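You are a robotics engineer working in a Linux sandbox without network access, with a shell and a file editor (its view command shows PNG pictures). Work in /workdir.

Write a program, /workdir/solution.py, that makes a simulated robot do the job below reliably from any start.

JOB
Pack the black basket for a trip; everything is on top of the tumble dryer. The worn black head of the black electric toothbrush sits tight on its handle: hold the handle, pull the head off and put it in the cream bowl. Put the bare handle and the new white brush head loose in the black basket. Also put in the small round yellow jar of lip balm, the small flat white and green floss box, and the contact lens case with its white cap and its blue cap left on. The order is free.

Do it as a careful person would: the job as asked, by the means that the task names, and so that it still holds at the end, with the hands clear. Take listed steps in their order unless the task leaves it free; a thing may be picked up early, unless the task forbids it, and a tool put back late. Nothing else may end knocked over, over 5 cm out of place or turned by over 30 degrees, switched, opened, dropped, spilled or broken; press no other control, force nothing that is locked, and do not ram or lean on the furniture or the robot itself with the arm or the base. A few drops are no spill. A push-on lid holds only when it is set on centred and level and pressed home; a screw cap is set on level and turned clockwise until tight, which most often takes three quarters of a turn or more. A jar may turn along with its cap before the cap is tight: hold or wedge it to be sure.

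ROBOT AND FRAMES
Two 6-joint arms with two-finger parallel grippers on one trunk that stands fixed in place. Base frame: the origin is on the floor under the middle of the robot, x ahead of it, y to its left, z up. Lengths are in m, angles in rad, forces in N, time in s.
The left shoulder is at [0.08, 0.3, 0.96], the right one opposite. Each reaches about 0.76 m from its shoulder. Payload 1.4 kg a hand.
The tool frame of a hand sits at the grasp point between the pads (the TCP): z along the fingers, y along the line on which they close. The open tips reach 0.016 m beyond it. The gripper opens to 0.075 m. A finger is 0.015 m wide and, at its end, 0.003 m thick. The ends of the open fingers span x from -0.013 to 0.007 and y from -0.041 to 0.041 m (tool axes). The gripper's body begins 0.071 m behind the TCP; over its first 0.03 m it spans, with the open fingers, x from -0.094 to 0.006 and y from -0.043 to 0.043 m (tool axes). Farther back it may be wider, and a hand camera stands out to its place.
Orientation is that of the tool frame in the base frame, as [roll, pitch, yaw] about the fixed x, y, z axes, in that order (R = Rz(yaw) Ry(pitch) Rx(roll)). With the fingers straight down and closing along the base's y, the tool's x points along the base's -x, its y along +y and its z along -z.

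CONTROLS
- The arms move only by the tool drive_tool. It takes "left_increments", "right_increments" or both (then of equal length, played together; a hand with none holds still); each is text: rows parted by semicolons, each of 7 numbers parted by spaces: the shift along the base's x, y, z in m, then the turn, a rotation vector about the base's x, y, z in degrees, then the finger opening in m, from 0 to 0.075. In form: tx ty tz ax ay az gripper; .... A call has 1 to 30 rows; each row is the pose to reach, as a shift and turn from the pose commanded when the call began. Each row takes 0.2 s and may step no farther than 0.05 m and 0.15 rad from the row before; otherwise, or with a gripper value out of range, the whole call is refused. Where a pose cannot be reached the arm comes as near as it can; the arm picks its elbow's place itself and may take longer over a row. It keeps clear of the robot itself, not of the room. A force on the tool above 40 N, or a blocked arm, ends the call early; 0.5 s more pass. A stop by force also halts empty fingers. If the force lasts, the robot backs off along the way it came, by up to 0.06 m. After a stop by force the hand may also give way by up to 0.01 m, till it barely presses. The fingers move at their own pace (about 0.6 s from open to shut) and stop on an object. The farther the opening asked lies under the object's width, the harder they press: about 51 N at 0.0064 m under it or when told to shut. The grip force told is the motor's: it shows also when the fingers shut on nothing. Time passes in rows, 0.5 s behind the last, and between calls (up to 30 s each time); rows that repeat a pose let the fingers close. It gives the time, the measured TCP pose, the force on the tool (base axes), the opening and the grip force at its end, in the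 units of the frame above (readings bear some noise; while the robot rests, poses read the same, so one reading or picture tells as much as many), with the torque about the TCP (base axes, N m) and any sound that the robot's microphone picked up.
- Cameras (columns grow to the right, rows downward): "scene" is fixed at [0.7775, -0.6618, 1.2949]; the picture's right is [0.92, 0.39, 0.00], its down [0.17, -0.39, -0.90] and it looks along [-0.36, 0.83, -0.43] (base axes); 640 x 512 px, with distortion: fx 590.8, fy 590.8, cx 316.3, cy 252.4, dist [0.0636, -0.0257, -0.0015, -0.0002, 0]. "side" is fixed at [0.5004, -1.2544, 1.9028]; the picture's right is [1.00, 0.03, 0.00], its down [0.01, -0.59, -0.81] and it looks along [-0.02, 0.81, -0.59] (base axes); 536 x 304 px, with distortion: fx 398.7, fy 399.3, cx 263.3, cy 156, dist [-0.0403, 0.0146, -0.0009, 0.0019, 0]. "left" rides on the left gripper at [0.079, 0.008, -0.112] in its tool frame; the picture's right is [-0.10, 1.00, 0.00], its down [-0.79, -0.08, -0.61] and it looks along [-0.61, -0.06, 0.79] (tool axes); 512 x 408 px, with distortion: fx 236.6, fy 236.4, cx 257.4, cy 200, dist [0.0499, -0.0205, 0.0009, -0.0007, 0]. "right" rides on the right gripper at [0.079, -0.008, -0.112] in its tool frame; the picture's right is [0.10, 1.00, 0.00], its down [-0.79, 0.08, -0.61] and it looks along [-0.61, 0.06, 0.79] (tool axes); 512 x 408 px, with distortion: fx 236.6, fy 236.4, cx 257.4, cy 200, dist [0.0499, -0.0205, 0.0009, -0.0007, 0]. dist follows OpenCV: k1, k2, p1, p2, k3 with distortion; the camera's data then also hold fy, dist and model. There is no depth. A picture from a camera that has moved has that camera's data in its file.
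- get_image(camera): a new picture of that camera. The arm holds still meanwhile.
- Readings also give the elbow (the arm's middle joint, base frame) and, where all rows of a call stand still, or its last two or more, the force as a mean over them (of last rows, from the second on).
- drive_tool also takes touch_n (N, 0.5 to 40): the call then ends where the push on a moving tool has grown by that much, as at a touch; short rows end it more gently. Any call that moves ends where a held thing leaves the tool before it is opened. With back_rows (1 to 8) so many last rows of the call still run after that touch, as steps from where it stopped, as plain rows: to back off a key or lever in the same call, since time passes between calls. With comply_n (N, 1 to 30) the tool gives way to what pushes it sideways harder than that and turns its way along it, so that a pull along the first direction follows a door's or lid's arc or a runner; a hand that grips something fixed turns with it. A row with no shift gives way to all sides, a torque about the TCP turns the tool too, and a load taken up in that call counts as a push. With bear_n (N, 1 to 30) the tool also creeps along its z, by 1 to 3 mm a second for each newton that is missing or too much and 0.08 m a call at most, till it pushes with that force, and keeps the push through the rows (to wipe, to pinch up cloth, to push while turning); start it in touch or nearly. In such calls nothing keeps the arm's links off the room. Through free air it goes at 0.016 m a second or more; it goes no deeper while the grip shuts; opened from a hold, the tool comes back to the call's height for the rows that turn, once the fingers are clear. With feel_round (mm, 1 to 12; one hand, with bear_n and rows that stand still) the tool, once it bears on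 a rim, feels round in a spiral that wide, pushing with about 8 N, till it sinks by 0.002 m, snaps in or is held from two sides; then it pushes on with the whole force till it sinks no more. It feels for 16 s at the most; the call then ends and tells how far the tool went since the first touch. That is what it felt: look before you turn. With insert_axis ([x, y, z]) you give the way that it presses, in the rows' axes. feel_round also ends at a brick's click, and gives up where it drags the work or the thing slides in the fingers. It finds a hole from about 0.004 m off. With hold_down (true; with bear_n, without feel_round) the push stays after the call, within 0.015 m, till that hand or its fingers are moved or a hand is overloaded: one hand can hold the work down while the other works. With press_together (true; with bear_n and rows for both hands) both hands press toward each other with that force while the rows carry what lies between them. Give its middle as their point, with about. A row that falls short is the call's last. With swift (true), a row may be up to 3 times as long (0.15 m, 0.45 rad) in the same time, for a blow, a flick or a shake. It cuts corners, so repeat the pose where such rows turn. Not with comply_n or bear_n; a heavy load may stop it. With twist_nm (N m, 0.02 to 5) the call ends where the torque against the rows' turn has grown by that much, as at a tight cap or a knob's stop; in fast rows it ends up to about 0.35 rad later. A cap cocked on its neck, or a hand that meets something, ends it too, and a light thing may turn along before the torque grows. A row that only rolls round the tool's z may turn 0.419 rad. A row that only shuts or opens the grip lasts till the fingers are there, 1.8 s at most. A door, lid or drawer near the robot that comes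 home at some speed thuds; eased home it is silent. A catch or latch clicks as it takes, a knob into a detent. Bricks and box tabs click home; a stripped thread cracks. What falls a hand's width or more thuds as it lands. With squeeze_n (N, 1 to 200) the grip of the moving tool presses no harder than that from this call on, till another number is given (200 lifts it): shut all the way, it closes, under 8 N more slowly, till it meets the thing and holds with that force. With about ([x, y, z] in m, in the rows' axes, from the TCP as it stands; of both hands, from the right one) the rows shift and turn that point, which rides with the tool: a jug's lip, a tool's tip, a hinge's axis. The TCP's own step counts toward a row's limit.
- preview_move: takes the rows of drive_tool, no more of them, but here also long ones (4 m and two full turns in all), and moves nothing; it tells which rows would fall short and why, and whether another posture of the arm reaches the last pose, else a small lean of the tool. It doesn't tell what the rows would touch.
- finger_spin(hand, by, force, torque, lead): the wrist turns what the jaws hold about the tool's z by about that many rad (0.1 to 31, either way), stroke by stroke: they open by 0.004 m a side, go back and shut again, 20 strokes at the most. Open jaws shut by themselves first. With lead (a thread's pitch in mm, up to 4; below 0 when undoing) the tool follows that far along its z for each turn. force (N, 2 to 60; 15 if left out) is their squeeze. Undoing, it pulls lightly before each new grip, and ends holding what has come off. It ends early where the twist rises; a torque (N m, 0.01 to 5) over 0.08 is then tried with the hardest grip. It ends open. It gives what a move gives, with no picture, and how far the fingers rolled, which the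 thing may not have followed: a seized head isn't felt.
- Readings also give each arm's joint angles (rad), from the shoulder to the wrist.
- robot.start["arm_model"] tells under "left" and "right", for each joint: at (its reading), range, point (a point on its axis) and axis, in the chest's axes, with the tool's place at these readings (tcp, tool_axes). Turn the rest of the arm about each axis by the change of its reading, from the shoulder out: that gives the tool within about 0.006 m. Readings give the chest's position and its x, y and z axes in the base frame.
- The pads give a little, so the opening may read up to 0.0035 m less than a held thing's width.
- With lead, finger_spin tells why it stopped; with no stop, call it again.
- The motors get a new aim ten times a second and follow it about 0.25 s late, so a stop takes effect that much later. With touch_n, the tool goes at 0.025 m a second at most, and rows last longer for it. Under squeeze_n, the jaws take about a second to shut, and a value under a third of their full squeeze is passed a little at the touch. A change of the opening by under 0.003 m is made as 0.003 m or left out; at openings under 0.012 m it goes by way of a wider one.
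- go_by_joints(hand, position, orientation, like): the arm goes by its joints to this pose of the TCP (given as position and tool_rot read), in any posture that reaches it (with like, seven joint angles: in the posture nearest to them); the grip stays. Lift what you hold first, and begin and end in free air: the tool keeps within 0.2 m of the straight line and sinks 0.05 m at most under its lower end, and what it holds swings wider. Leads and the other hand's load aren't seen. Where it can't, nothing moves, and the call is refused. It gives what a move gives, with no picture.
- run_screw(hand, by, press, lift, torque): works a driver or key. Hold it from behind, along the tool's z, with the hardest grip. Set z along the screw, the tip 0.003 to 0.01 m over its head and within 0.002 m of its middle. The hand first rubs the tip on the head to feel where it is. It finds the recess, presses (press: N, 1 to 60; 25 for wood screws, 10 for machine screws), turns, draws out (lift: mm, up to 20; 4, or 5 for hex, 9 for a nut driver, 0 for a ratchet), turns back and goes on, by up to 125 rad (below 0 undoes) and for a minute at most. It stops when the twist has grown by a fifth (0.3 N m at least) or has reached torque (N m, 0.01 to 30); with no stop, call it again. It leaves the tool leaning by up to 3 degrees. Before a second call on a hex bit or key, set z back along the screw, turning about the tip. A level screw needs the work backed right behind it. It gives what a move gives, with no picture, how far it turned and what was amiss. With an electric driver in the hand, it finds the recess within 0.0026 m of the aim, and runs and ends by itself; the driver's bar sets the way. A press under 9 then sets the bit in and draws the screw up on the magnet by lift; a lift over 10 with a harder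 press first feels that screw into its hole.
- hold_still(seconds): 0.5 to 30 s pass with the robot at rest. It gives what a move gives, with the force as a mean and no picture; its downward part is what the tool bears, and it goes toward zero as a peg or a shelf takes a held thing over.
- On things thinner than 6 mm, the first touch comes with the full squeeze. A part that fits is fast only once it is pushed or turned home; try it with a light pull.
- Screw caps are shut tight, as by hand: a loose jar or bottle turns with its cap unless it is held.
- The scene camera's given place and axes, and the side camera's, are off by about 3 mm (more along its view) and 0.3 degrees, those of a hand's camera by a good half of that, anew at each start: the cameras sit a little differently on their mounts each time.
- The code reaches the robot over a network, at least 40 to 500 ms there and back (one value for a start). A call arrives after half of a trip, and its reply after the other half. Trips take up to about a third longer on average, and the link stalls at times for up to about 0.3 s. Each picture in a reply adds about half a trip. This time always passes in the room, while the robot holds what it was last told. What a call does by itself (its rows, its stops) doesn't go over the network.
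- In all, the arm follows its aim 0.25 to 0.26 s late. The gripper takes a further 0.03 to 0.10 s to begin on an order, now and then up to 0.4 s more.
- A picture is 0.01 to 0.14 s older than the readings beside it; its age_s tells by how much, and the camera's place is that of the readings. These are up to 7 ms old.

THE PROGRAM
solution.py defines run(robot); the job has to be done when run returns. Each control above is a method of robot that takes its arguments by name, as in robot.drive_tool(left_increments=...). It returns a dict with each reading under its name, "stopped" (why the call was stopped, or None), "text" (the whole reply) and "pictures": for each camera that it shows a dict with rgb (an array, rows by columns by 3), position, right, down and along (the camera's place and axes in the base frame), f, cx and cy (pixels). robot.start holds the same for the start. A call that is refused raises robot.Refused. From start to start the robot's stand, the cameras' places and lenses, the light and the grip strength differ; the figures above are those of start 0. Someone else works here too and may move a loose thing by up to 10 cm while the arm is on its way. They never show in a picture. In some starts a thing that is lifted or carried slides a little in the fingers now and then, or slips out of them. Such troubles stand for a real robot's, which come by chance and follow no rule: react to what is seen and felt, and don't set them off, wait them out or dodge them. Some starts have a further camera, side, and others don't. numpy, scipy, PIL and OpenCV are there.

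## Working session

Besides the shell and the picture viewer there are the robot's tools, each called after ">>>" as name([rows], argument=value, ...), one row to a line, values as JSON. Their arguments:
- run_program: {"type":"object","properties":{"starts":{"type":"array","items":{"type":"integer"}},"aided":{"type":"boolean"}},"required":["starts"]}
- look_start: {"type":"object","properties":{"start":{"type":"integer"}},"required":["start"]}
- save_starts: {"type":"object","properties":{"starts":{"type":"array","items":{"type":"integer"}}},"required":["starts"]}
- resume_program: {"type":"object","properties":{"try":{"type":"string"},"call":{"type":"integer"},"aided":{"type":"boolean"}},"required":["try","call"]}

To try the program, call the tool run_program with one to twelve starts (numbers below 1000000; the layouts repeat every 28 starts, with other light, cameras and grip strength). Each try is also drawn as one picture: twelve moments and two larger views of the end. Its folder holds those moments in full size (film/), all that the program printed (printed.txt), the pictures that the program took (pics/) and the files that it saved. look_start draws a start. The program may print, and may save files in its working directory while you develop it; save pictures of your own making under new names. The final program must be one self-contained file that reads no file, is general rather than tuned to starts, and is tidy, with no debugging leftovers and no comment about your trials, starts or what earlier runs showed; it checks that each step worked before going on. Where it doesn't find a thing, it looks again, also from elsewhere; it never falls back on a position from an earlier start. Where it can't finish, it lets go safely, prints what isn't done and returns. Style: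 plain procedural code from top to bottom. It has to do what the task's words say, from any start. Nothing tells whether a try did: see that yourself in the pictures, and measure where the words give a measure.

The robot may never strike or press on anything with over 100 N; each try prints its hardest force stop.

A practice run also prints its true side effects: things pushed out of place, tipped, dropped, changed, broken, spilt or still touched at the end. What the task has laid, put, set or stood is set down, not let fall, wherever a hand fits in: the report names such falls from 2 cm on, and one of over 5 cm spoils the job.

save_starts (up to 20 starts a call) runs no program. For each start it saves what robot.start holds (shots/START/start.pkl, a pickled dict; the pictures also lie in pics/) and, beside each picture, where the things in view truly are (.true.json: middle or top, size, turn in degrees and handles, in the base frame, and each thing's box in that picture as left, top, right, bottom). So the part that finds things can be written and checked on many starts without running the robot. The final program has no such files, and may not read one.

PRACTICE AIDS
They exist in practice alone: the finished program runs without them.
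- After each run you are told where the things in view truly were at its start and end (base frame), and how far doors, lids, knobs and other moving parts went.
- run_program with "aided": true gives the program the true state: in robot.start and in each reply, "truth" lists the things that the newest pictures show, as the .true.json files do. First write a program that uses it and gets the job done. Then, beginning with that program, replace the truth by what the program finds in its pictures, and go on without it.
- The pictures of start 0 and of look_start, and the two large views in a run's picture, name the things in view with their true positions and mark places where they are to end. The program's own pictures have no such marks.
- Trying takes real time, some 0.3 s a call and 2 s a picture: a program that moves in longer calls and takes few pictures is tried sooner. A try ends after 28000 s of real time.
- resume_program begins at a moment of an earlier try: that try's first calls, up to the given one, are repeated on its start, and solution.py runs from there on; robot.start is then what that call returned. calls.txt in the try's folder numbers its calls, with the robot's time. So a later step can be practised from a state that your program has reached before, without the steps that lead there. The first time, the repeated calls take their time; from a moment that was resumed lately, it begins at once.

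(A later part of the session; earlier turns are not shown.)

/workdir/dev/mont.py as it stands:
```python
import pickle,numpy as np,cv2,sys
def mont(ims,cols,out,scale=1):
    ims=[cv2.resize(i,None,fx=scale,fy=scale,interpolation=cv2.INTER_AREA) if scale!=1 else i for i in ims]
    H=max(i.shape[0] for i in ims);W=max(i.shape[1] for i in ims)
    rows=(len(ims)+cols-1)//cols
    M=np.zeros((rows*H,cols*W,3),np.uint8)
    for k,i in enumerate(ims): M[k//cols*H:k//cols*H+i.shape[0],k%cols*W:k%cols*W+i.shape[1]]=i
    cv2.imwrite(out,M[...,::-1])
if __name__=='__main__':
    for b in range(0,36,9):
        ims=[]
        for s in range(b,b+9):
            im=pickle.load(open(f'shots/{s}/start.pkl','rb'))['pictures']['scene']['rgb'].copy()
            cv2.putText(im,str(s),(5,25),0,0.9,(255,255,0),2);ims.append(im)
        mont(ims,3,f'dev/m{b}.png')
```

>>> run_program(starts=[0,2], aided=true)

```text
start 0: the program ran to its end; ended at 27 s after 31 calls; force stops 0; side effects: none; picture: runs/003_start0/film.png
truly, at the start (base frame, m): electric toothbrush middle [0.556, 0.12, 0.866], turned -90.0 degrees; black brush basket top [0.53, -0.02, 0.853], turned 0.0 degrees; lip balm jar middle [0.59, -0.13, 0.863], turned -90.0 degrees; sealed floss box middle [0.52, 0.22, 0.858], turned -90.0 degrees; contact lens case middle [0.5, -0.14, 0.856], turned 0.0 degrees; new brush head middle [0.569, -0.231, 0.856], turned 0.0 degrees; tumble dryer start button middle [0.354, -0.235, 0.76], slid to -0.0 (shut 0.0, open 0.002); tumble dryer water tank middle [0.428, 0.208, 0.768], slid to 0.0 (shut 0.0, open 0.2); washing machine start button middle [0.374, 0.395, 0.76], slid to -0.0 (shut 0.0, open 0.002); white lens case cap middle [0.484, -0.14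, 0.86], turned 0.0 degrees; worn brush head middle [0.439, 0.12, 0.865], turned -90.0 degrees; blue lens case cap middle [0.516, -0.14, 0.86], turned 0.0 degrees; tumble dryer power button middle [0.354, -0.13, 0.76], slid to -0.0 (shut 0.0, open 0.002); washing machine power button middle [0.374, 0.5, 0.76], slid to -0.0 (shut 0.0, open 0.002); lather bowl middle [0.65, 0.22, 0.873], turned -90.0 degrees; tumble dryer program dial middle [0.346, 0.025, 0.776], turned to 0.0 degrees (shut 0.0, open 315.0)
truly, at the end (base frame, m): electric toothbrush middle [0.556, 0.12, 0.866], turned -90.0 degrees; lip balm jar middle [0.59, -0.13, 0.863], turned -90.0 degrees; sealed floss box middle [0.52, 0.22, 0.858], turned -90.0 degrees; contact lens case middle [0.5, -0.14, 0.856], turned 0.0 degrees; new brush head middle [0.569, -0.231, 0.856], turned 0.0 degrees; worn brush head middle [0.439, 0.12, 0.865], turned -90.0 degrees; white lens case cap middle [0.484, -0.14, 0.86], turned 0.0 degrees; blue lens case cap middle [0.516, -0.14, 0.86], turned 0.0 degrees; black brush basket middle [0.53, -0.02, 0.895], turned 0.0 degrees; tumble dryer power button middle [0.354, -0.13, 0.76], slid to -0.0 (shut 0.0, open 0.002); tumble dryer water tank middle [0.428, 0.208, 0.768], slid to 0.0 (shut 0.0, open 0.2); tumble dryer start button middle [0.354, -0.235, 0.76], slid to -0.0 (shut 0.0, open 0.002); tumble dryer program dial middle [0.346, 0.025, 0.776], turned to 0.0 degrees (shut 0.0, open 315.0); lather bowl middle [0.65, 0.22, 0.873], turned -90.0 degrees; tooth mug middle [0.75, -0.2, 0.898], turned -90.0 degrees; blue hand towel middle [0.631, 0.485, 0.858], its own corners [[0.478, 0.384, 0.855], [0.778, 0.384, 0.854], [0.779, 0.392, 0.863], [0.481, 0.393, 0.864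]], 58% lying open
truly, parts that move: tumble dryer start button slides from 0 (shut) to 2 (open) mm: -0 at the start, -0 to -0 on the way, -0 at the end; tumble dryer water tank slides from 0 (shut) to 200 (open) mm: 0 at the start, 0 to 0 on the way, 0 at the end; washing machine start button slides from 0 (shut) to 2 (open) mm: -0 at the start, -0 to -0 on the way, -0 at the end; tumble dryer power button slides from 0 (shut) to 2 (open) mm: -0 at the start, -0 to -0 on the way, -0 at the end; washing machine power button slides from 0 (shut) to 2 (open) mm: -0 at the start, -0 to -0 on the way, -0 at the end; tumble dryer program dial turns from 0 (shut) to 315 (open) degrees: 0 at the start, 0 to 0 on the way, 0 at the end

left joints allow a turn about the tool's z of: [2.094, -2.094]
right joints allow a turn about the tool's z of: [2.094, -2.094]
chest position: [-0.0, 0.0, 0.9599]
chest axes: [[1.0, 0.0, 0.0], [0.0, 1.0, 0.0], [0.0, 0.0, 1.0]]
dict_keys(['stopped', 'text', 'time', 'left_position', 'left_tool_rot', 'left_contact_force', 'left_ft_torque', 'left_finger_gap', 'left_finger_force', 'left_joint angles', 'left_elbow', 'right_position', 'right_tool_rot', 'right_contact_force', 'right_ft_torque', 'right_finger_gap', 'right_finger_force', 'right_joint angles', 'right_elbow', "left joints allow a turn about the tool's z of", "right joints allow a turn about the tool's z of", 'chest position', 'chest axes', 'truth', 'pictures']) dict_keys([])
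left [0.4  0.3  0.98] [-0.8  0.4 -5.3] [-0.3  0.9 -0.1] [-0.8, 1.4, -2.5] None 1.3
right [ 0.4  -0.3   0.98] [-0.5  2.1 -6.4] [0.3 1.  0.3] [-3.6, -0.1, -4.2] None 1.3
taken dict_keys(['stopped', 'text', 'taken', 'truth', 'pictures'])
left [0.45 0.25 1.05] [-1.   1.2 -6.2] [0.1 1.2 0.6] [0.3, 0.0, -1.0] None 3.9
right [ 0.45 -0.2   1.05] [-1.6 -0.1 -8.1] [-0.2  1.4  0.2] [4.5, 0.2, 1.8] None 3.9
left [0.45 0.2  1.08] [ 2.   1.4 -2.8] [0.2 0.9 0.4] [3.9, 0.8, 0.9] None 6.3
right [ 0.45 -0.15  1.08] [ 1.6 -1.1 -4.4] [-0.4  0.8 -0.6] [6.7, 2.7, 4.8] None 6.3
left [0.55 0.2  1.05] [-1.4  1.1  0. ] [-0.2  0.  -0.5] [-10.2, 3.5, -7.1] None 8.7
right [ 0.55 -0.15  1.05] [-1.3  2.9  2.9] [ 0.2 -0.1  0.6] [-10.1, -3.4, -5.9] None 8.7
left [0.55 0.2  1.  ] [-0.4 -1.   0.4] [ 0.3 -0.2 -0.4] [-5.1, 0.6, -1.7] None 10.8
right [ 0.55 -0.15  1.  ] [-0.4  1.7  4.8] [-0.2 -0.6  0.2] [-10.5, -4.5, -5.1] None 10.8
left [0.5 0.2 1. ] [ 0.4 -0.6 -4.1] [0.5 0.6 0.2] [-7.0, 0.5, -4.3] None 14.0
right [ 0.5  -0.15  1.  ] [ 2.9  2.1 -4.1] [-0.3  0.1 -0.5] [5.4, 2.1, 1.1] None 14.0
left [0.5  0.2  0.96] [0.1 1.2 2.3] [-0.2 -0.1  0.1] [-7.0, 2.0, -2.0] None 17.1
right [ 0.53 -0.15  0.96] [-0.1 -2.   3. ] [ 0.4 -0.4  0.1] [-12.6, -4.0, -4.7] None 17.1
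left [0.53 0.2  0.92] [-4.2 -2.2  0.3] [-0.   0.5  0.1] [-2.2, -0.3, -0.7] None 19.3
right [ 0.55 -0.15  0.92] [-1.4  2.4  6.1] [ 0.4 -0.5  0. ] [-4.5, -0.6, 0.4] None 19.3
left [0.45 0.2  1.  ] [ 2.2  1.1 -6. ] [-0.1  0.6 -0.1] [3.1, -0.2, -0.5] None 22.1
right [ 0.45 -0.15  1.  ] [ 1.9  0.3 -4.8] [-0.1  0.6  0. ] [8.0, 2.3, 4.0] None 22.1
left [0.35 0.2  1.05] [ 3.9  0.3 -1.1] [-0.  -0.   0.4] [-0.5, 0.3, -0.3] None 25.4
right [ 0.35 -0.15  1.05] [ 3.3  0.1 -2.3] [-0.2  0.  -0.8] [5.7, 2.8, 3.9] None 25.4

start 2: the program ran to its end; ended at 22 s after 31 calls; force stops 0; side effects: none; picture: runs/003_start2/film.png
truly, at the start (base frame, m): electric toothbrush middle [0.506, 0.17, 0.866], turned -90.0 degrees; black brush basket top [0.48, 0.03, 0.853], turned 0.0 degrees; lip balm jar middle [0.54, -0.08, 0.863], turned -90.0 degrees; sealed floss box middle [0.47, 0.27, 0.858], turned -90.0 degrees; contact lens case middle [0.45, -0.09, 0.856], turned 0.0 degrees; new brush head middle [0.519, -0.181, 0.856], turned 0.0 degrees; tumble dryer water tank middle [0.378, 0.258, 0.768], slid to 0.0 (shut 0.0, open 0.2); worn brush head middle [0.389, 0.17, 0.865], turned -90.0 degrees; tumble dryer start button middle [0.304, -0.185, 0.76], slid to -0.0 (shut 0.0, open 0.002); lather bowl middle [0.6, 0.27, 0.873], turned -90.0 degrees; washing machine start button middle [0.324, 0.445, 0.76], slid to -0.0 (shut 0.0, open 0.002); white lens case cap middle [0.434, -0.09, 0.86], turned 0.0 degrees; blue lens case cap middle [0.466, -0.09, 0.86], turned 0.0 degrees; tumble dryer program dial middle [0.296, 0.075, 0.776], turned to 0.0 degrees (shut 0.0, open 315.0); black brush basket middle [0.48, 0.03, 0.895], turned 0.0 degrees; blue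 hand towel middle [0.581, 0.535, 0.858], its own corners [[0.428, 0.434, 0.855], [0.728, 0.434, 0.854], [0.729, 0.442, 0.863], [0.431, 0.443, 0.864]], 58% lying open
truly, at the end (base frame, m): electric toothbrush middle [0.506, 0.17, 0.866], turned -90.0 degrees; black brush basket top [0.48, 0.03, 0.853], turned 0.0 degrees; lip balm jar middle [0.54, -0.08, 0.863], turned -90.0 degrees; sealed floss box middle [0.47, 0.27, 0.858], turned -90.0 degrees; new brush head middle [0.519, -0.181, 0.856], turned 0.0 degrees; worn brush head middle [0.389, 0.17, 0.865], turned -90.0 degrees; white lens case cap middle [0.434, -0.09, 0.86], turned 0.0 degrees; blue lens case cap middle [0.466, -0.09, 0.86], turned 0.0 degrees; black brush basket middle [0.48, 0.03, 0.895], turned 0.0 degrees; tumble dryer water tank middle [0.378, 0.258, 0.768], slid to 0.0 (shut 0.0, open 0.2); tumble dryer start button middle [0.304, -0.185, 0.76], slid to -0.0 (shut 0.0, open 0.002); tumble dryer power button middle [0.304, -0.08, 0.76], slid to -0.0 (shut 0.0, open 0.002); tumble dryer program dial middle [0.296, 0.075, 0.776], turned to 0.0 degrees (shut 0.0, open 315.0); lather bowl middle [0.6, 0.27, 0.873], turned -90.0 degrees; tooth mug middle [0.7, -0.15, 0.898], turned -90.0 degrees
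truly, parts that move: tumble dryer water tank slides from 0 (shut) to 200 (open) mm: 0 at the start, 0 to 0 on the way, 0 at the end; tumble dryer start button slides from 0 (shut) to 2 (open) mm: -0 at the start, -0 to -0 on the way, -0 at the end; washing machine start button slides from 0 (shut) to 2 (open) mm: -0 at the start, -0 to -0 on the way, -0 at the end; tumble dryer program dial turns from 0 (shut) to 315 (open) degrees: 0 at the start, 0 to 0 on the way, 0 at the end; tumble dryer power button slides from 0 (shut) to 2 (open) mm: -0 at the start, -0 to -0 on the way, -0 at the end
2068]
left joints allow a turn about the tool's z of: [2.094, -2.094]
right joints allow a turn about the tool's z of: [2.094, -2.094]
chest position: [0.0002, 0.0001, 0.9602]
chest axes: [[1.0, 0.0, 0.0], [0.0, 1.0, 0.0], [0.0, 0.0, 1.0]]
dict_keys(['stopped', 'text', 'time', 'left_position', 'left_tool_rot', 'left_contact_force', 'left_ft_torque', 'left_finger_gap', 'left_finger_force', 'left_joint angles', 'left_elbow', 'right_position', 'right_tool_rot', 'right_contact_force', 'right_ft_torque', 'right_finger_gap', 'right_finger_force', 'right_joint angles', 'right_elbow', "left joints allow a turn about the tool's z of", "right joints allow a turn about the tool's z of", 'chest position', 'chest axes', 'truth', 'pictures']) dict_keys([])
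left [0.4  0.3  0.98] [ 1.5 -1.8 -7.9] [-0.1  0.9 -0.2] [1.7, -0.3, -2.4] None 1.2
right [ 0.4  -0.3   0.98] [ 0.  -1.6 -7.2] [-0.2  0.8 -0.1] [1.3, 0.2, -1.2] None 1.2
taken dict_keys(['stopped', 'text', 'taken', 'truth', 'pictures'])
left [0.45 0.25 1.05] [-0.5  0.3 -5.6] [-0.1  0.7  0.7] [-0.3, 0.7, -0.6] None 3.3
right [ 0.45 -0.2   1.05] [-0.1 -1.  -7. ] [0.  1.3 0.3] [3.3, 1.2, 1.2] None 3.3
left [0.45 0.2  1.08] [ 1.   1.7 -3.2] [-0.   0.7  0.8] [2.2, 1.0, 0.5] None 5.2
right [ 0.45 -0.15  1.08] [ 2.6 -1.5 -2.3] [-0.4  0.6 -0.6] [0.8, -0.3, -0.5] None 5.2
left [0.55 0.2  1.05] [-2.9  2.4  3.6] [-0.  -0.4 -0.1] [-8.5, 3.3, -5.6] None 7.0
right [ 0.55 -0.15  1.05] [-0.4  0.9  3.3] [ 0.2 -0.4  0.3] [-9.7, -2.7, -5.8] None 7.0
left [0.55 0.2  1.  ] [-2.1 -1.4  2.8] [ 0.1 -0.4 -0.3] [-12.0, 2.1, -5.3] None 8.9
right [ 0.55 -0.15  1.  ] [-0.3  0.   1.8] [-0.3 -0.5  0.2] [2.3, 1.3, 2.3] None 8.9
left [0.5 0.2 1. ] [ 1.2 -1.7 -5.6] [-0.1  0.5  0.2] [3.2, -0.5, -0.4] None 11.5
right [ 0.5  -0.15  1.  ] [ 0.4  1.2 -4. ] [-0.3  0.3 -0.2] [4.5, 1.9, 0.8] None 11.5
left [0.5  0.2  0.96] [0.5 1.8 5.4] [-0.3 -0.9 -0.1] [1.1, 0.9, 2.6] None 14.2
right [ 0.53 -0.15  0.96] [ 0.1 -1.2  3.9] [ 0.4 -0.4  0. ] [6.1, 1.3, 2.8] None 14.2
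left [0.53 0.2  0.92] [-2.6 -2.2  2.7] [-0.2 -0.2  0. ] [-11.1, 1.9, -2.6] None 16.0
right [ 0.55 -0.15  0.92] [-2.   1.7  2.8] [0.2 0.1 0. ] [-4.3, -0.8, -0.5] None 16.0
left [0.45 0.2  1.  ] [ 0.3  1.2 -7.2] [ 0.2  1.1 -0.3] [-2.0, 1.9, -3.9] None 18.3
right [ 0.45 -0.15  1.  ] [ 2.4  0.4 -2.6] [0.5 0.  0.1] [7.9, 2.3, 3.3] None 18.3
left [0.35 0.2  1.05] [ 3.5 -0.1 -1.3] [-0.  -0.1  0.7] [4.0, 0.4, 3.5] None 21.1
right [ 0.35 -0.15  1.05] [ 3.8  0.2 -0.9] [-0.2 -0.4 -0.5] [3.5, 1.8, 2.8] None 21.1
```

```bash
cd /workdir; ls runs/003_start0 runs/003_start0/*/ ; cat runs/003_start0/calls.txt | cut -c1-200 | head -8; python3 - <<'E'
import pickle,cv2,numpy as np
import sys; sys.path.insert(0,'/workdir/dev')
from mont import mont
st,log=pickle.load(open('runs/003_start0/log.pkl','rb'))
print(log[2][1]['text'], log[2][1]['taken'], str(log[2][1]['truth'])[:900])
mont([r['pictures'][c]['rgb'] for c,r in log if c=='left']+[r['pictures'][c]['rgb'] for c,r in log if c=='right'],4,'dev/v.png',0.95)
E
```

```text
runs/003_start0:
calls.txt
film
film.png
log.pkl
pics
printed.txt
solution.py

runs/003_start0/film/:
00_0s.png
01_6s.png
02_6s.png
03_12s.png
04_12s.png
05_17s.png
06_17s.png
07_22s.png
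08_22s.png
09_27s.png
10_27s.png
11_27s.png

runs/003_start0/pics/:
000_left.json
000_left.png
000_right.json
000_right.png
000_scene.json
000_scene.png
000_side.json
000_side.png
002_left.json
002_left.png
003_right.json
003_right.png
005_left.json
005_left.png
006_right.json
006_right.png
009_left.json
009_left.png
010_right.json
010_right.png
012_left.json
012_left.png
013_right.json
013_right.png
015_left.json
015_left.png
016_right.json
016_right.png
019_left.json
019_left.png
020_right.json
020_right.png
023_left.json
023_left.png
024_right.json
024_right.png
026_left.json
026_left.png
027_right.json
027_right.png
029_left.json
029_left.png
031_right.json
031_right.png
033_left.json
033_left.png
034_right.json
034_right.png
035_scene.json
035_scene.png
1 1.3 s drive_tool
2 1.6 s get_image
3 2.1 s get_image
4 3.9 s drive_tool
5 4.2 s get_image
6 4.7 s get_image
7 6.3 s drive_tool
8 6.6 s get_image
taken  [{'name': 'electric toothbrush', 'centre': [0.556, 0.12, 0.866], 'size': [0.028, 0.028, 0.15], 'yaw': -90.0, 'tilt': 89, 'foot_top_z': [0.85, 0.881]}, {'name': 'lip balm jar', 'centre': [0.59, -0.13, 0.863], 'size': [0.036, 0.036, 0.026], 'yaw': -90.0, 'tilt': 0, 'foot_top_z': [0.85, 0.876]}, {'name': 'sealed floss box', 'centre': [0.52, 0.22, 0.858], 'size': [0.042, 0.05, 0.016], 'yaw': -90.0, 'tilt': 0, 'foot_top_z': [0.85, 0.866]}, {'name': 'contact lens case', 'centre': [0.5, -0.14, 0.856], 'size': [0.056, 0.024, 0.012], 'yaw': 0.0, 'tilt': 0, 'foot_top_z': [0.85, 0.862]}, {'name': 'new brush head', 'centre': [0.569, -0.231, 0.856], 'size': [0.013, 0.017, 0.082], 'yaw': 0.0, 'tilt': 90, 'foot_top_z': [0.85, 0.863]}, {'name': 'white lens case cap', 'centre': [0.484, -0.14, 0.86], 'size': [0.03, 0.03, 0.011], 'yaw': 0.0, 'tilt': 0, 'foot_top_z': [0.855, 0.866]}, {'name':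 'blue lens cas
```

View /workdir/dev/v.png

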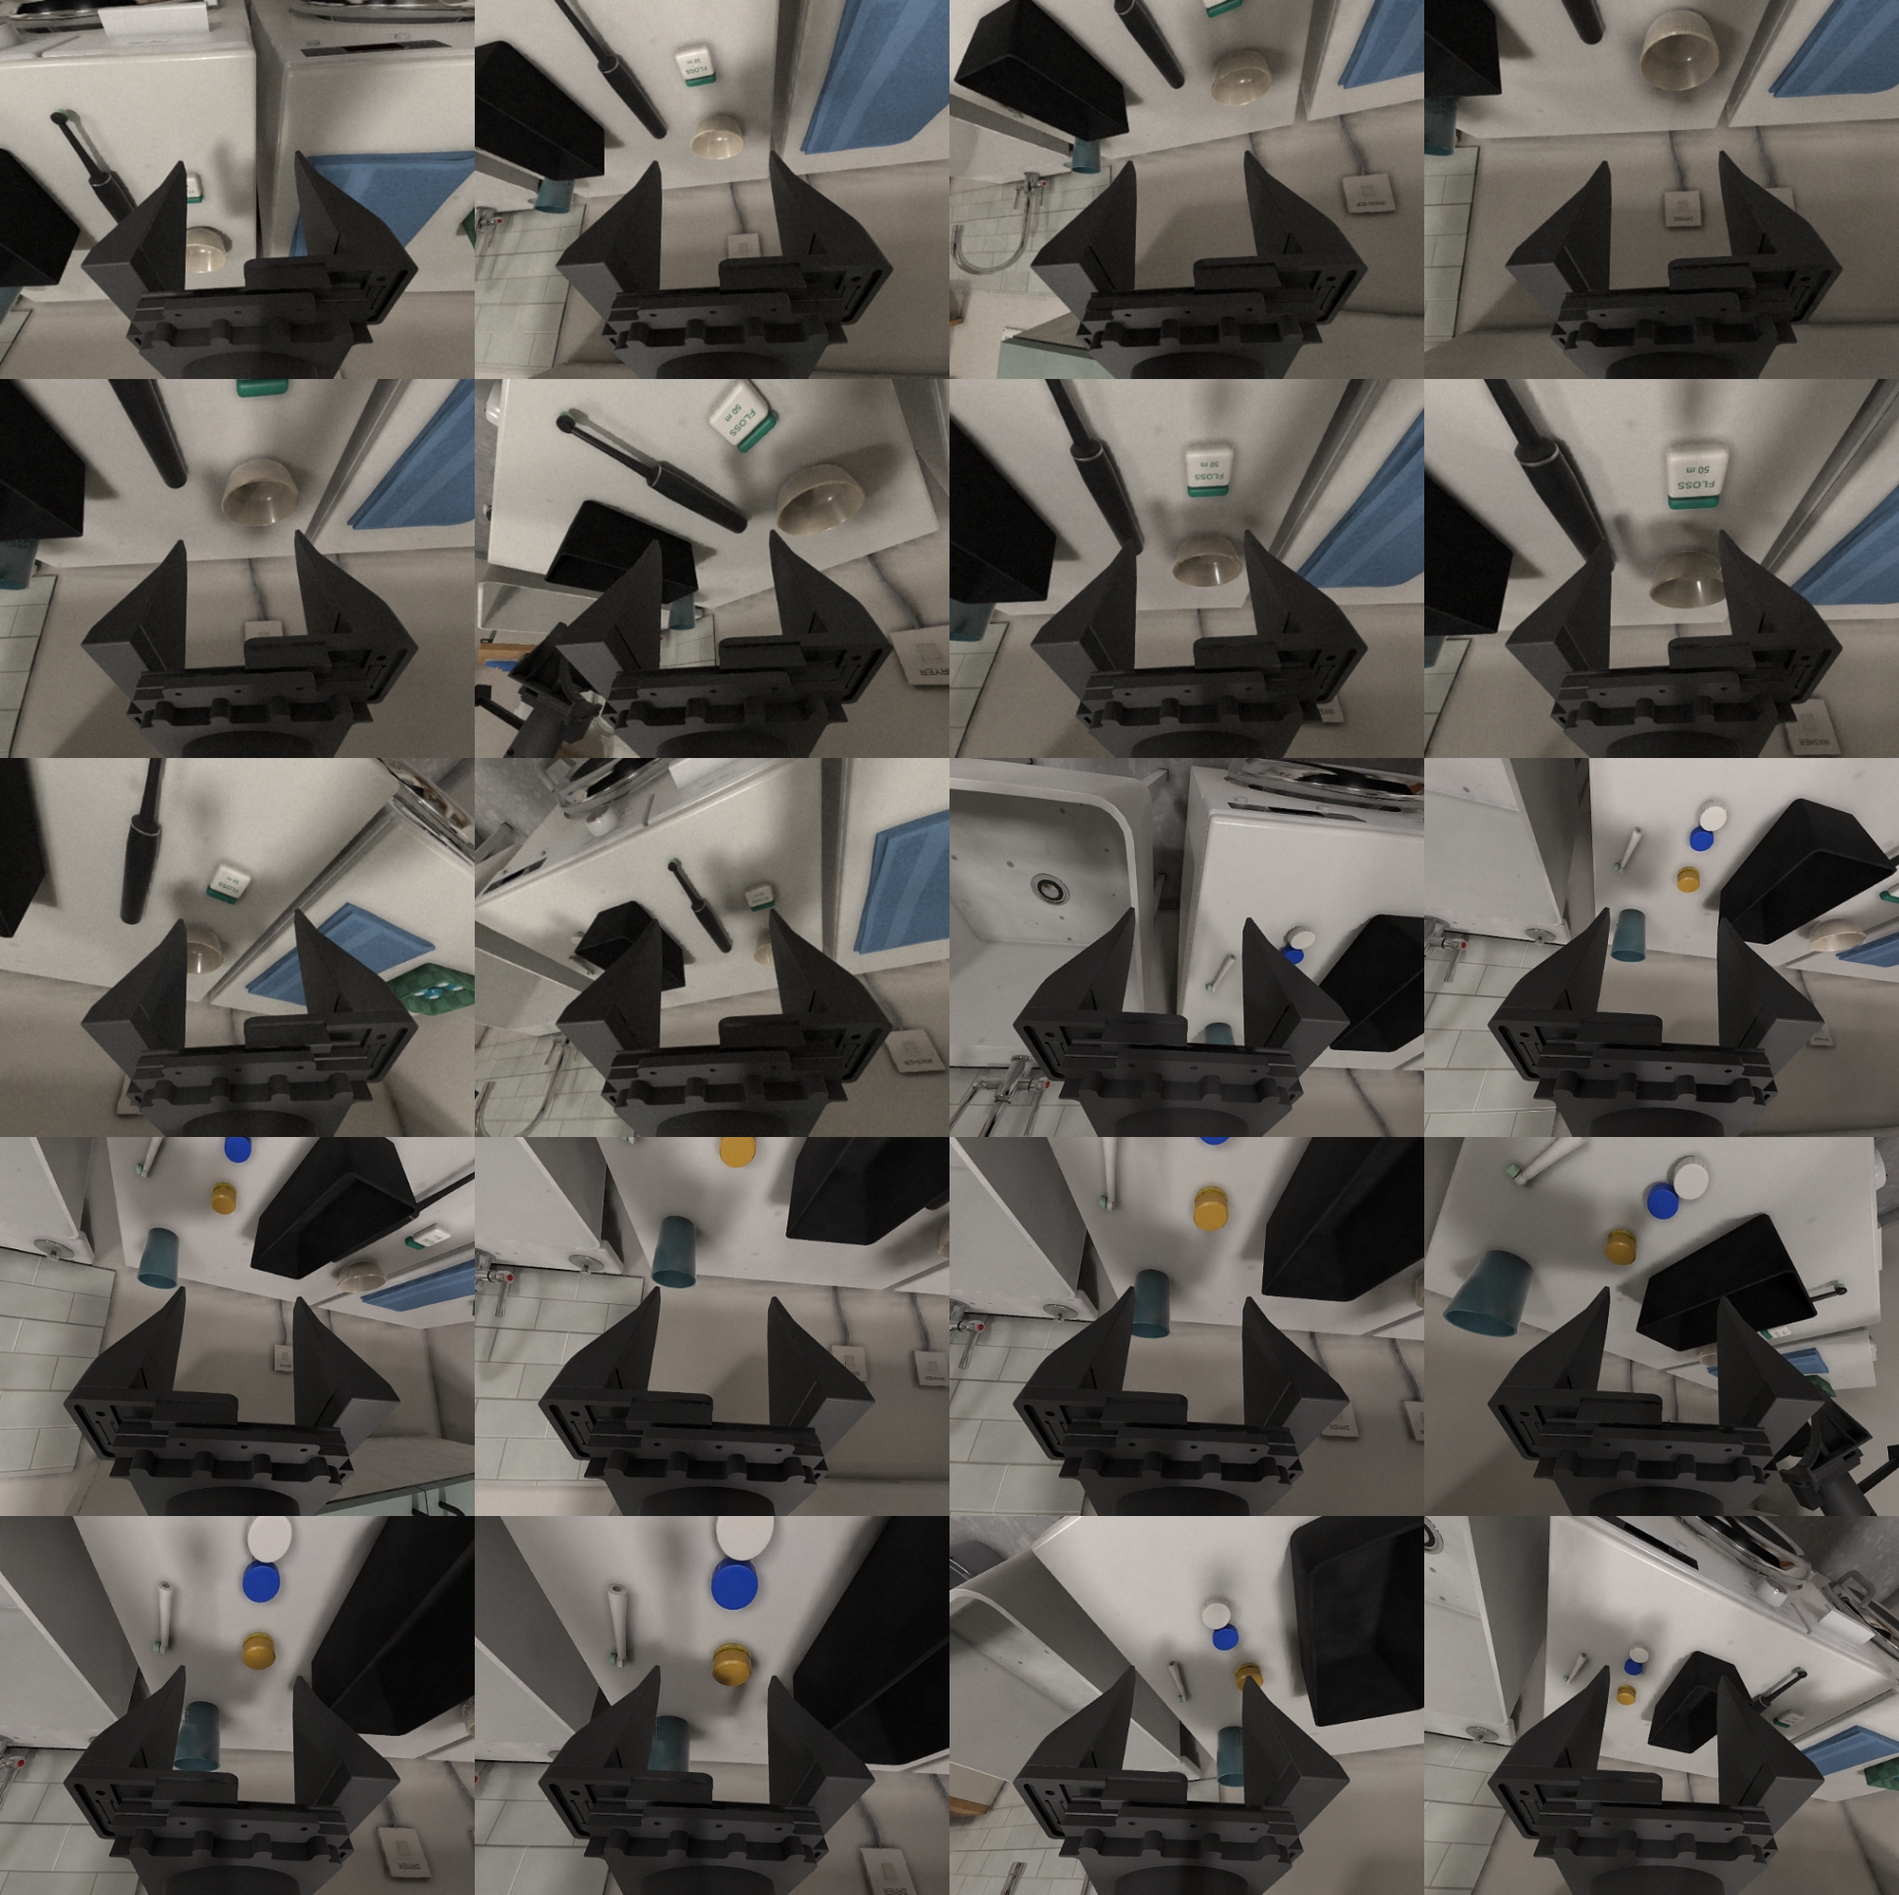

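```bash
cd /workdir; cat > dev/geo.py <<'E'
import numpy as np,cv2,pickle
from scipy.spatial.transform import Rotation as Rot
def rv(v): return Rot.from_rotvec(v).as_matrix()
def camR(c):
    M=np.array([c['right'],c['down'],c['along']],float).T
    u,_,vt=np.linalg.svd(M); return u@vt
def proj(c,P,pose=None):
    p,R=pose if pose is not None else (np.array(c['position']),camR(c))
    X=(np.asarray(P,float)-p)@R; z=np.maximum(X[...,2],1e-3); x=X[...,0]/z;y=X[...,1]/z
    k1,k2,p1,p2,k3=c['dist'];r2=x*x+y*y;r2c=np.minimum(r2,2.2);d=1+k1*r2c+k2*r2c**2+k3*r2c**3
    return np.stack([c['f']*(x*d+2*p1*x*y+p2*(r2+2*x*x))+c['cx'],c['fy']*(y*d+p1*(r2+2*y*y)+2*p2*x*y)+c['cy']],-1)
def circ(c,r,n=40):
    a=np.linspace(0,2*np.pi,n); return np.array(c)+r*np.stack([np.cos(a),np.sin(a),0*a],1)
def rect(c,l,w,n=8):
    q=np.array([[1,1,0],[-1,1,0],[-1,-1,0],[1,-1,0],[1,1,0]])*[l/2,w/2,0]+c
    return np.concatenate([np.linspace(q[i],q[i+1],n) for i in range(4)])
def wires(b):
    b=np.array([b[0],b[1],0.85]);W=[]
    W+=[rect(b+[0,0,.09],.19,.1),rect(b,.17,.08)]
    W+=[circ(b+[.06,-.11,z],.018) for z in(0,.026)]
    W+=[circ(b+[x,-.12,.016],.015) for x in(-.046,-.014)]
    W+=[rect(b+[-.01,.24,z],.05,.042) for z in(0,.016)]
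    W+=[circ(b+[.12,.24,.046],.048),circ(b+[.22,-.18,.096],.038)]
    W+=[np.linspace(b+[-.132,.14,.015],b+[.101,.14,.016],10),rect(b+[.026,.14,.016],.15,.028)]
    return W
def draw(c,W,pose=None,k=2,g=0.7):
    im=cv2.resize((255*(c['rgb']/255.)**g).astype(np.uint8),None,fx=k,fy=k,interpolation=cv2.INTER_CUBIC)
    for w in W:
        u=(proj(c,w,pose)+.5)*k-.5
        cv2.polylines(im,[np.round(np.clip(u,-5000,5000)*16).astype(np.int32)],False,(255,0,0),1,cv2.LINE_AA,4)
    return im
E
python3 - <<'E'
import sys; sys.path.insert(0,'/workdir/dev')
from geo import *
from mont import mont
st,log=pickle.load(open('runs/003_start0/log.pkl','rb'))
W=wires([.53,-.02])
ims=[draw(log[i][1]['pictures'][log[i][0]],W,k=1.8)[:420] for i in (2,3,10,11,12,13)]
mont(ims,2,'dev/v.png')
E
```

```text
(no output)
```

View /workdir/dev/v.png

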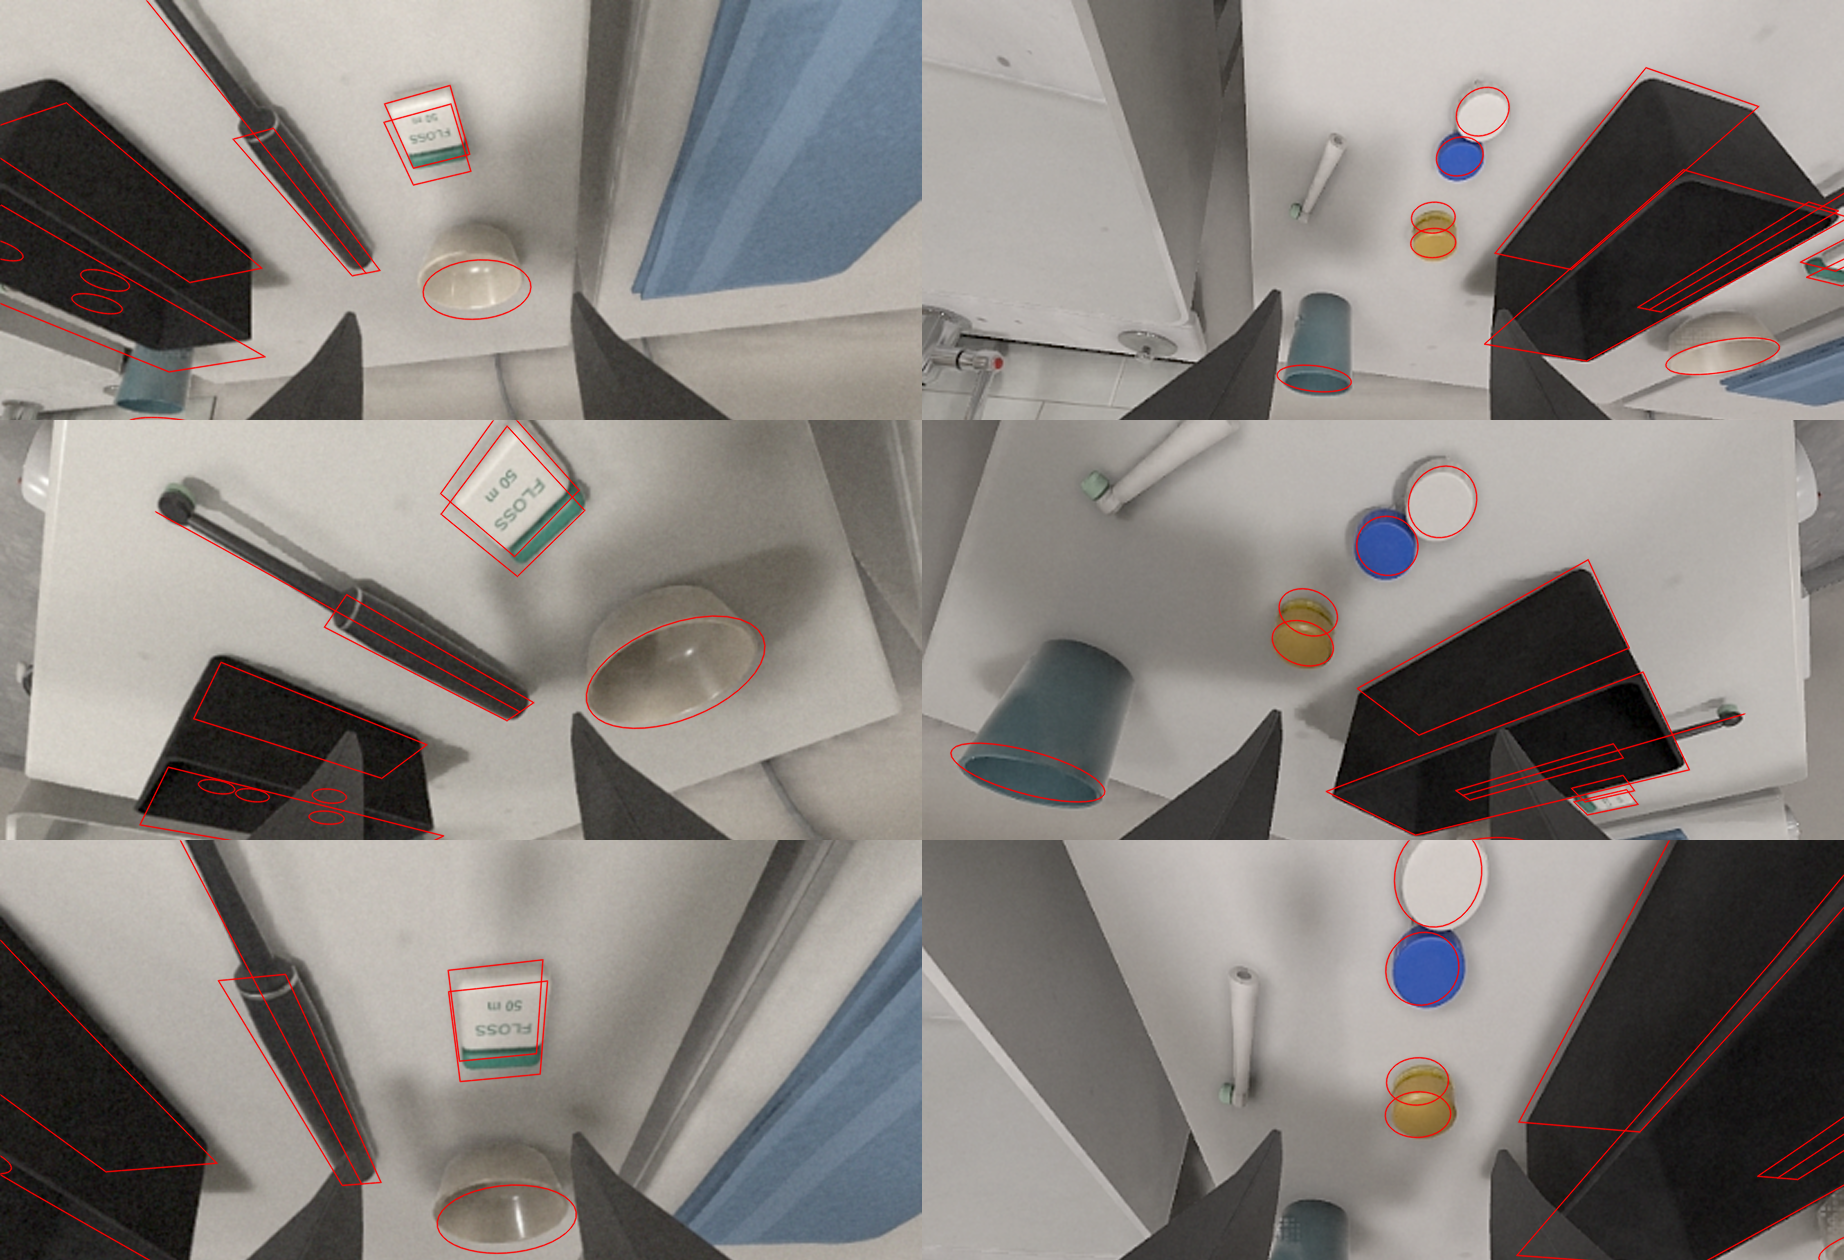

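```bash
cd /workdir; cat > solution.py <<'E'
import numpy as np, pickle, time
from scipy.spatial.transform import Rotation as Rot
def rv(v): return Rot.from_rotvec(v).as_matrix()
DOWN=np.diag([-1.,1,-1])
def ori(yaw,pitch,side=0):
    return rv([0,0,np.radians(yaw)])@rv([np.radians(side),0,0])@rv([0,-np.radians(pitch),0])@DOWN
def run(robot):
    S=[robot.start]; log=[]
    cmd={h:(np.array(S[0][h+'_position']),Rot.from_euler('xyz',S[0][h+'_tool_rot']).as_matrix()) for h in('left','right')}
    def move(T,gap=0.075,step=0.035,**kw):
        n=1
        for h,(p,R) in T.items():
            d=np.array(p)-cmd[h][0]; w=Rot.from_matrix(R@cmd[h][1].T).as_rotvec()
            n=max(n,int(np.ceil(max(np.linalg.norm(d)/step,np.linalg.norm(w)/0.12))))
        for h,(p,R) in T.items():
            d=np.array(p)-cmd[h][0]; w=np.degrees(Rot.from_matrix(R@cmd[h][1].T).as_rotvec())
            kw[h+'_increments']=';'.join(' '.join('%.5f'%v for v in [*(d*min(k,n)/n),*(w*min(k,n)/n),gap]) for k in range(1,n+2))
            cmd[h]=(np.array(p),R)
        r=robot.drive_tool(**kw); S[0]=r
        for h in T:
            R=Rot.from_euler('xyz',r[h+'_tool_rot']).as_matrix()
            print(h,np.round(cmd[h][0],3),np.round((r[h+'_position']-cmd[h][0])*1000,1),np.round(np.degrees(Rot.from_matrix(R@cmd[h][1].T).as_rotvec()),1),r[h+'_contact_force'],r['stopped'],r['time'])
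        return r
    def snap(c):
        r=robot.get_image(camera=c); log.append((c,r,S[0]))
    t={x['name']:x for x in robot.start['truth']}
    b=np.array(t['electric toothbrush']['centre'])-[.026,.14,0];b[2]=0.85
    move({'left':([.40,.3,.98],ori(0,5)),'right':([.40,-.3,.98],ori(0,5))})
    snap('left');snap('right')
    P=lambda x,y,z:b+[x,y,z]
    for l,r in [((P(-.10,.22,.17),ori(-15,15)),(P(-.1,-.17,.17),ori(15,20))),
                ((P(-.05,.18,.17),ori(-30,25)),(P(-.03,-.17,.17),ori(25,30))),
                ((P(-.05,.20,.12),ori(-45,20)),(P(-.05,-.14,.12),ori(50,25))),
                ((P(.0,.20,.12),ori(-10,22)),(P(.02,-.15,.12),ori(10,27))),
                ((P(-.02,.17,.07),ori(0,15)),(P(-.02,-.14,.07),ori(10,20))),
                ((P(-.1,.17,.06),ori(-25,15)),(P(.04,-.2,.05),ori(10,20))),
                ((P(-.08,.2,.12),ori(20,15)),(P(-.06,-.15,.12),ori(-20,20))),
                ((P(-.16,.16,.14),ori(-30,5)),(P(-.16,-.14,.14),ori(30,5))),
                ]:
        move({'left':l,'right':r}); snap('left');snap('right')
    move({'left':(P(-.1,.24,.06),ori(0,15)),'right':(P(-.1,-.2,.06),ori(0,15))},gap=0.03);snap('left');snap('right')
    for h,y in(('left',.24),('right',-.2)):
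        for tn in (4,):
            r=move({h:(P(-.1,y,-.005),ori(0,15))},gap=0.03,step=0.005,touch_n=tn)
            print('TOUCH',r[h+'_position'],r['text'][:300] if h=='left' else '')
            snap(h)
            cmd[h]=(np.array(r[h+'_position']),cmd[h][1])
            r=move({h:(cmd[h][0],ori(0,15))},gap=0.03)
            for i in range(3): r=move({h:(cmd[h][0]-[0,0,.003],ori(0,15))},gap=0.03)
            r=move({h:(P(-.1,y,.06),ori(0,15))},gap=0.0);snap(h)
    pickle.dump((robot.start,log),open('log.pkl','wb'))
E
```

```text
(no output)
```

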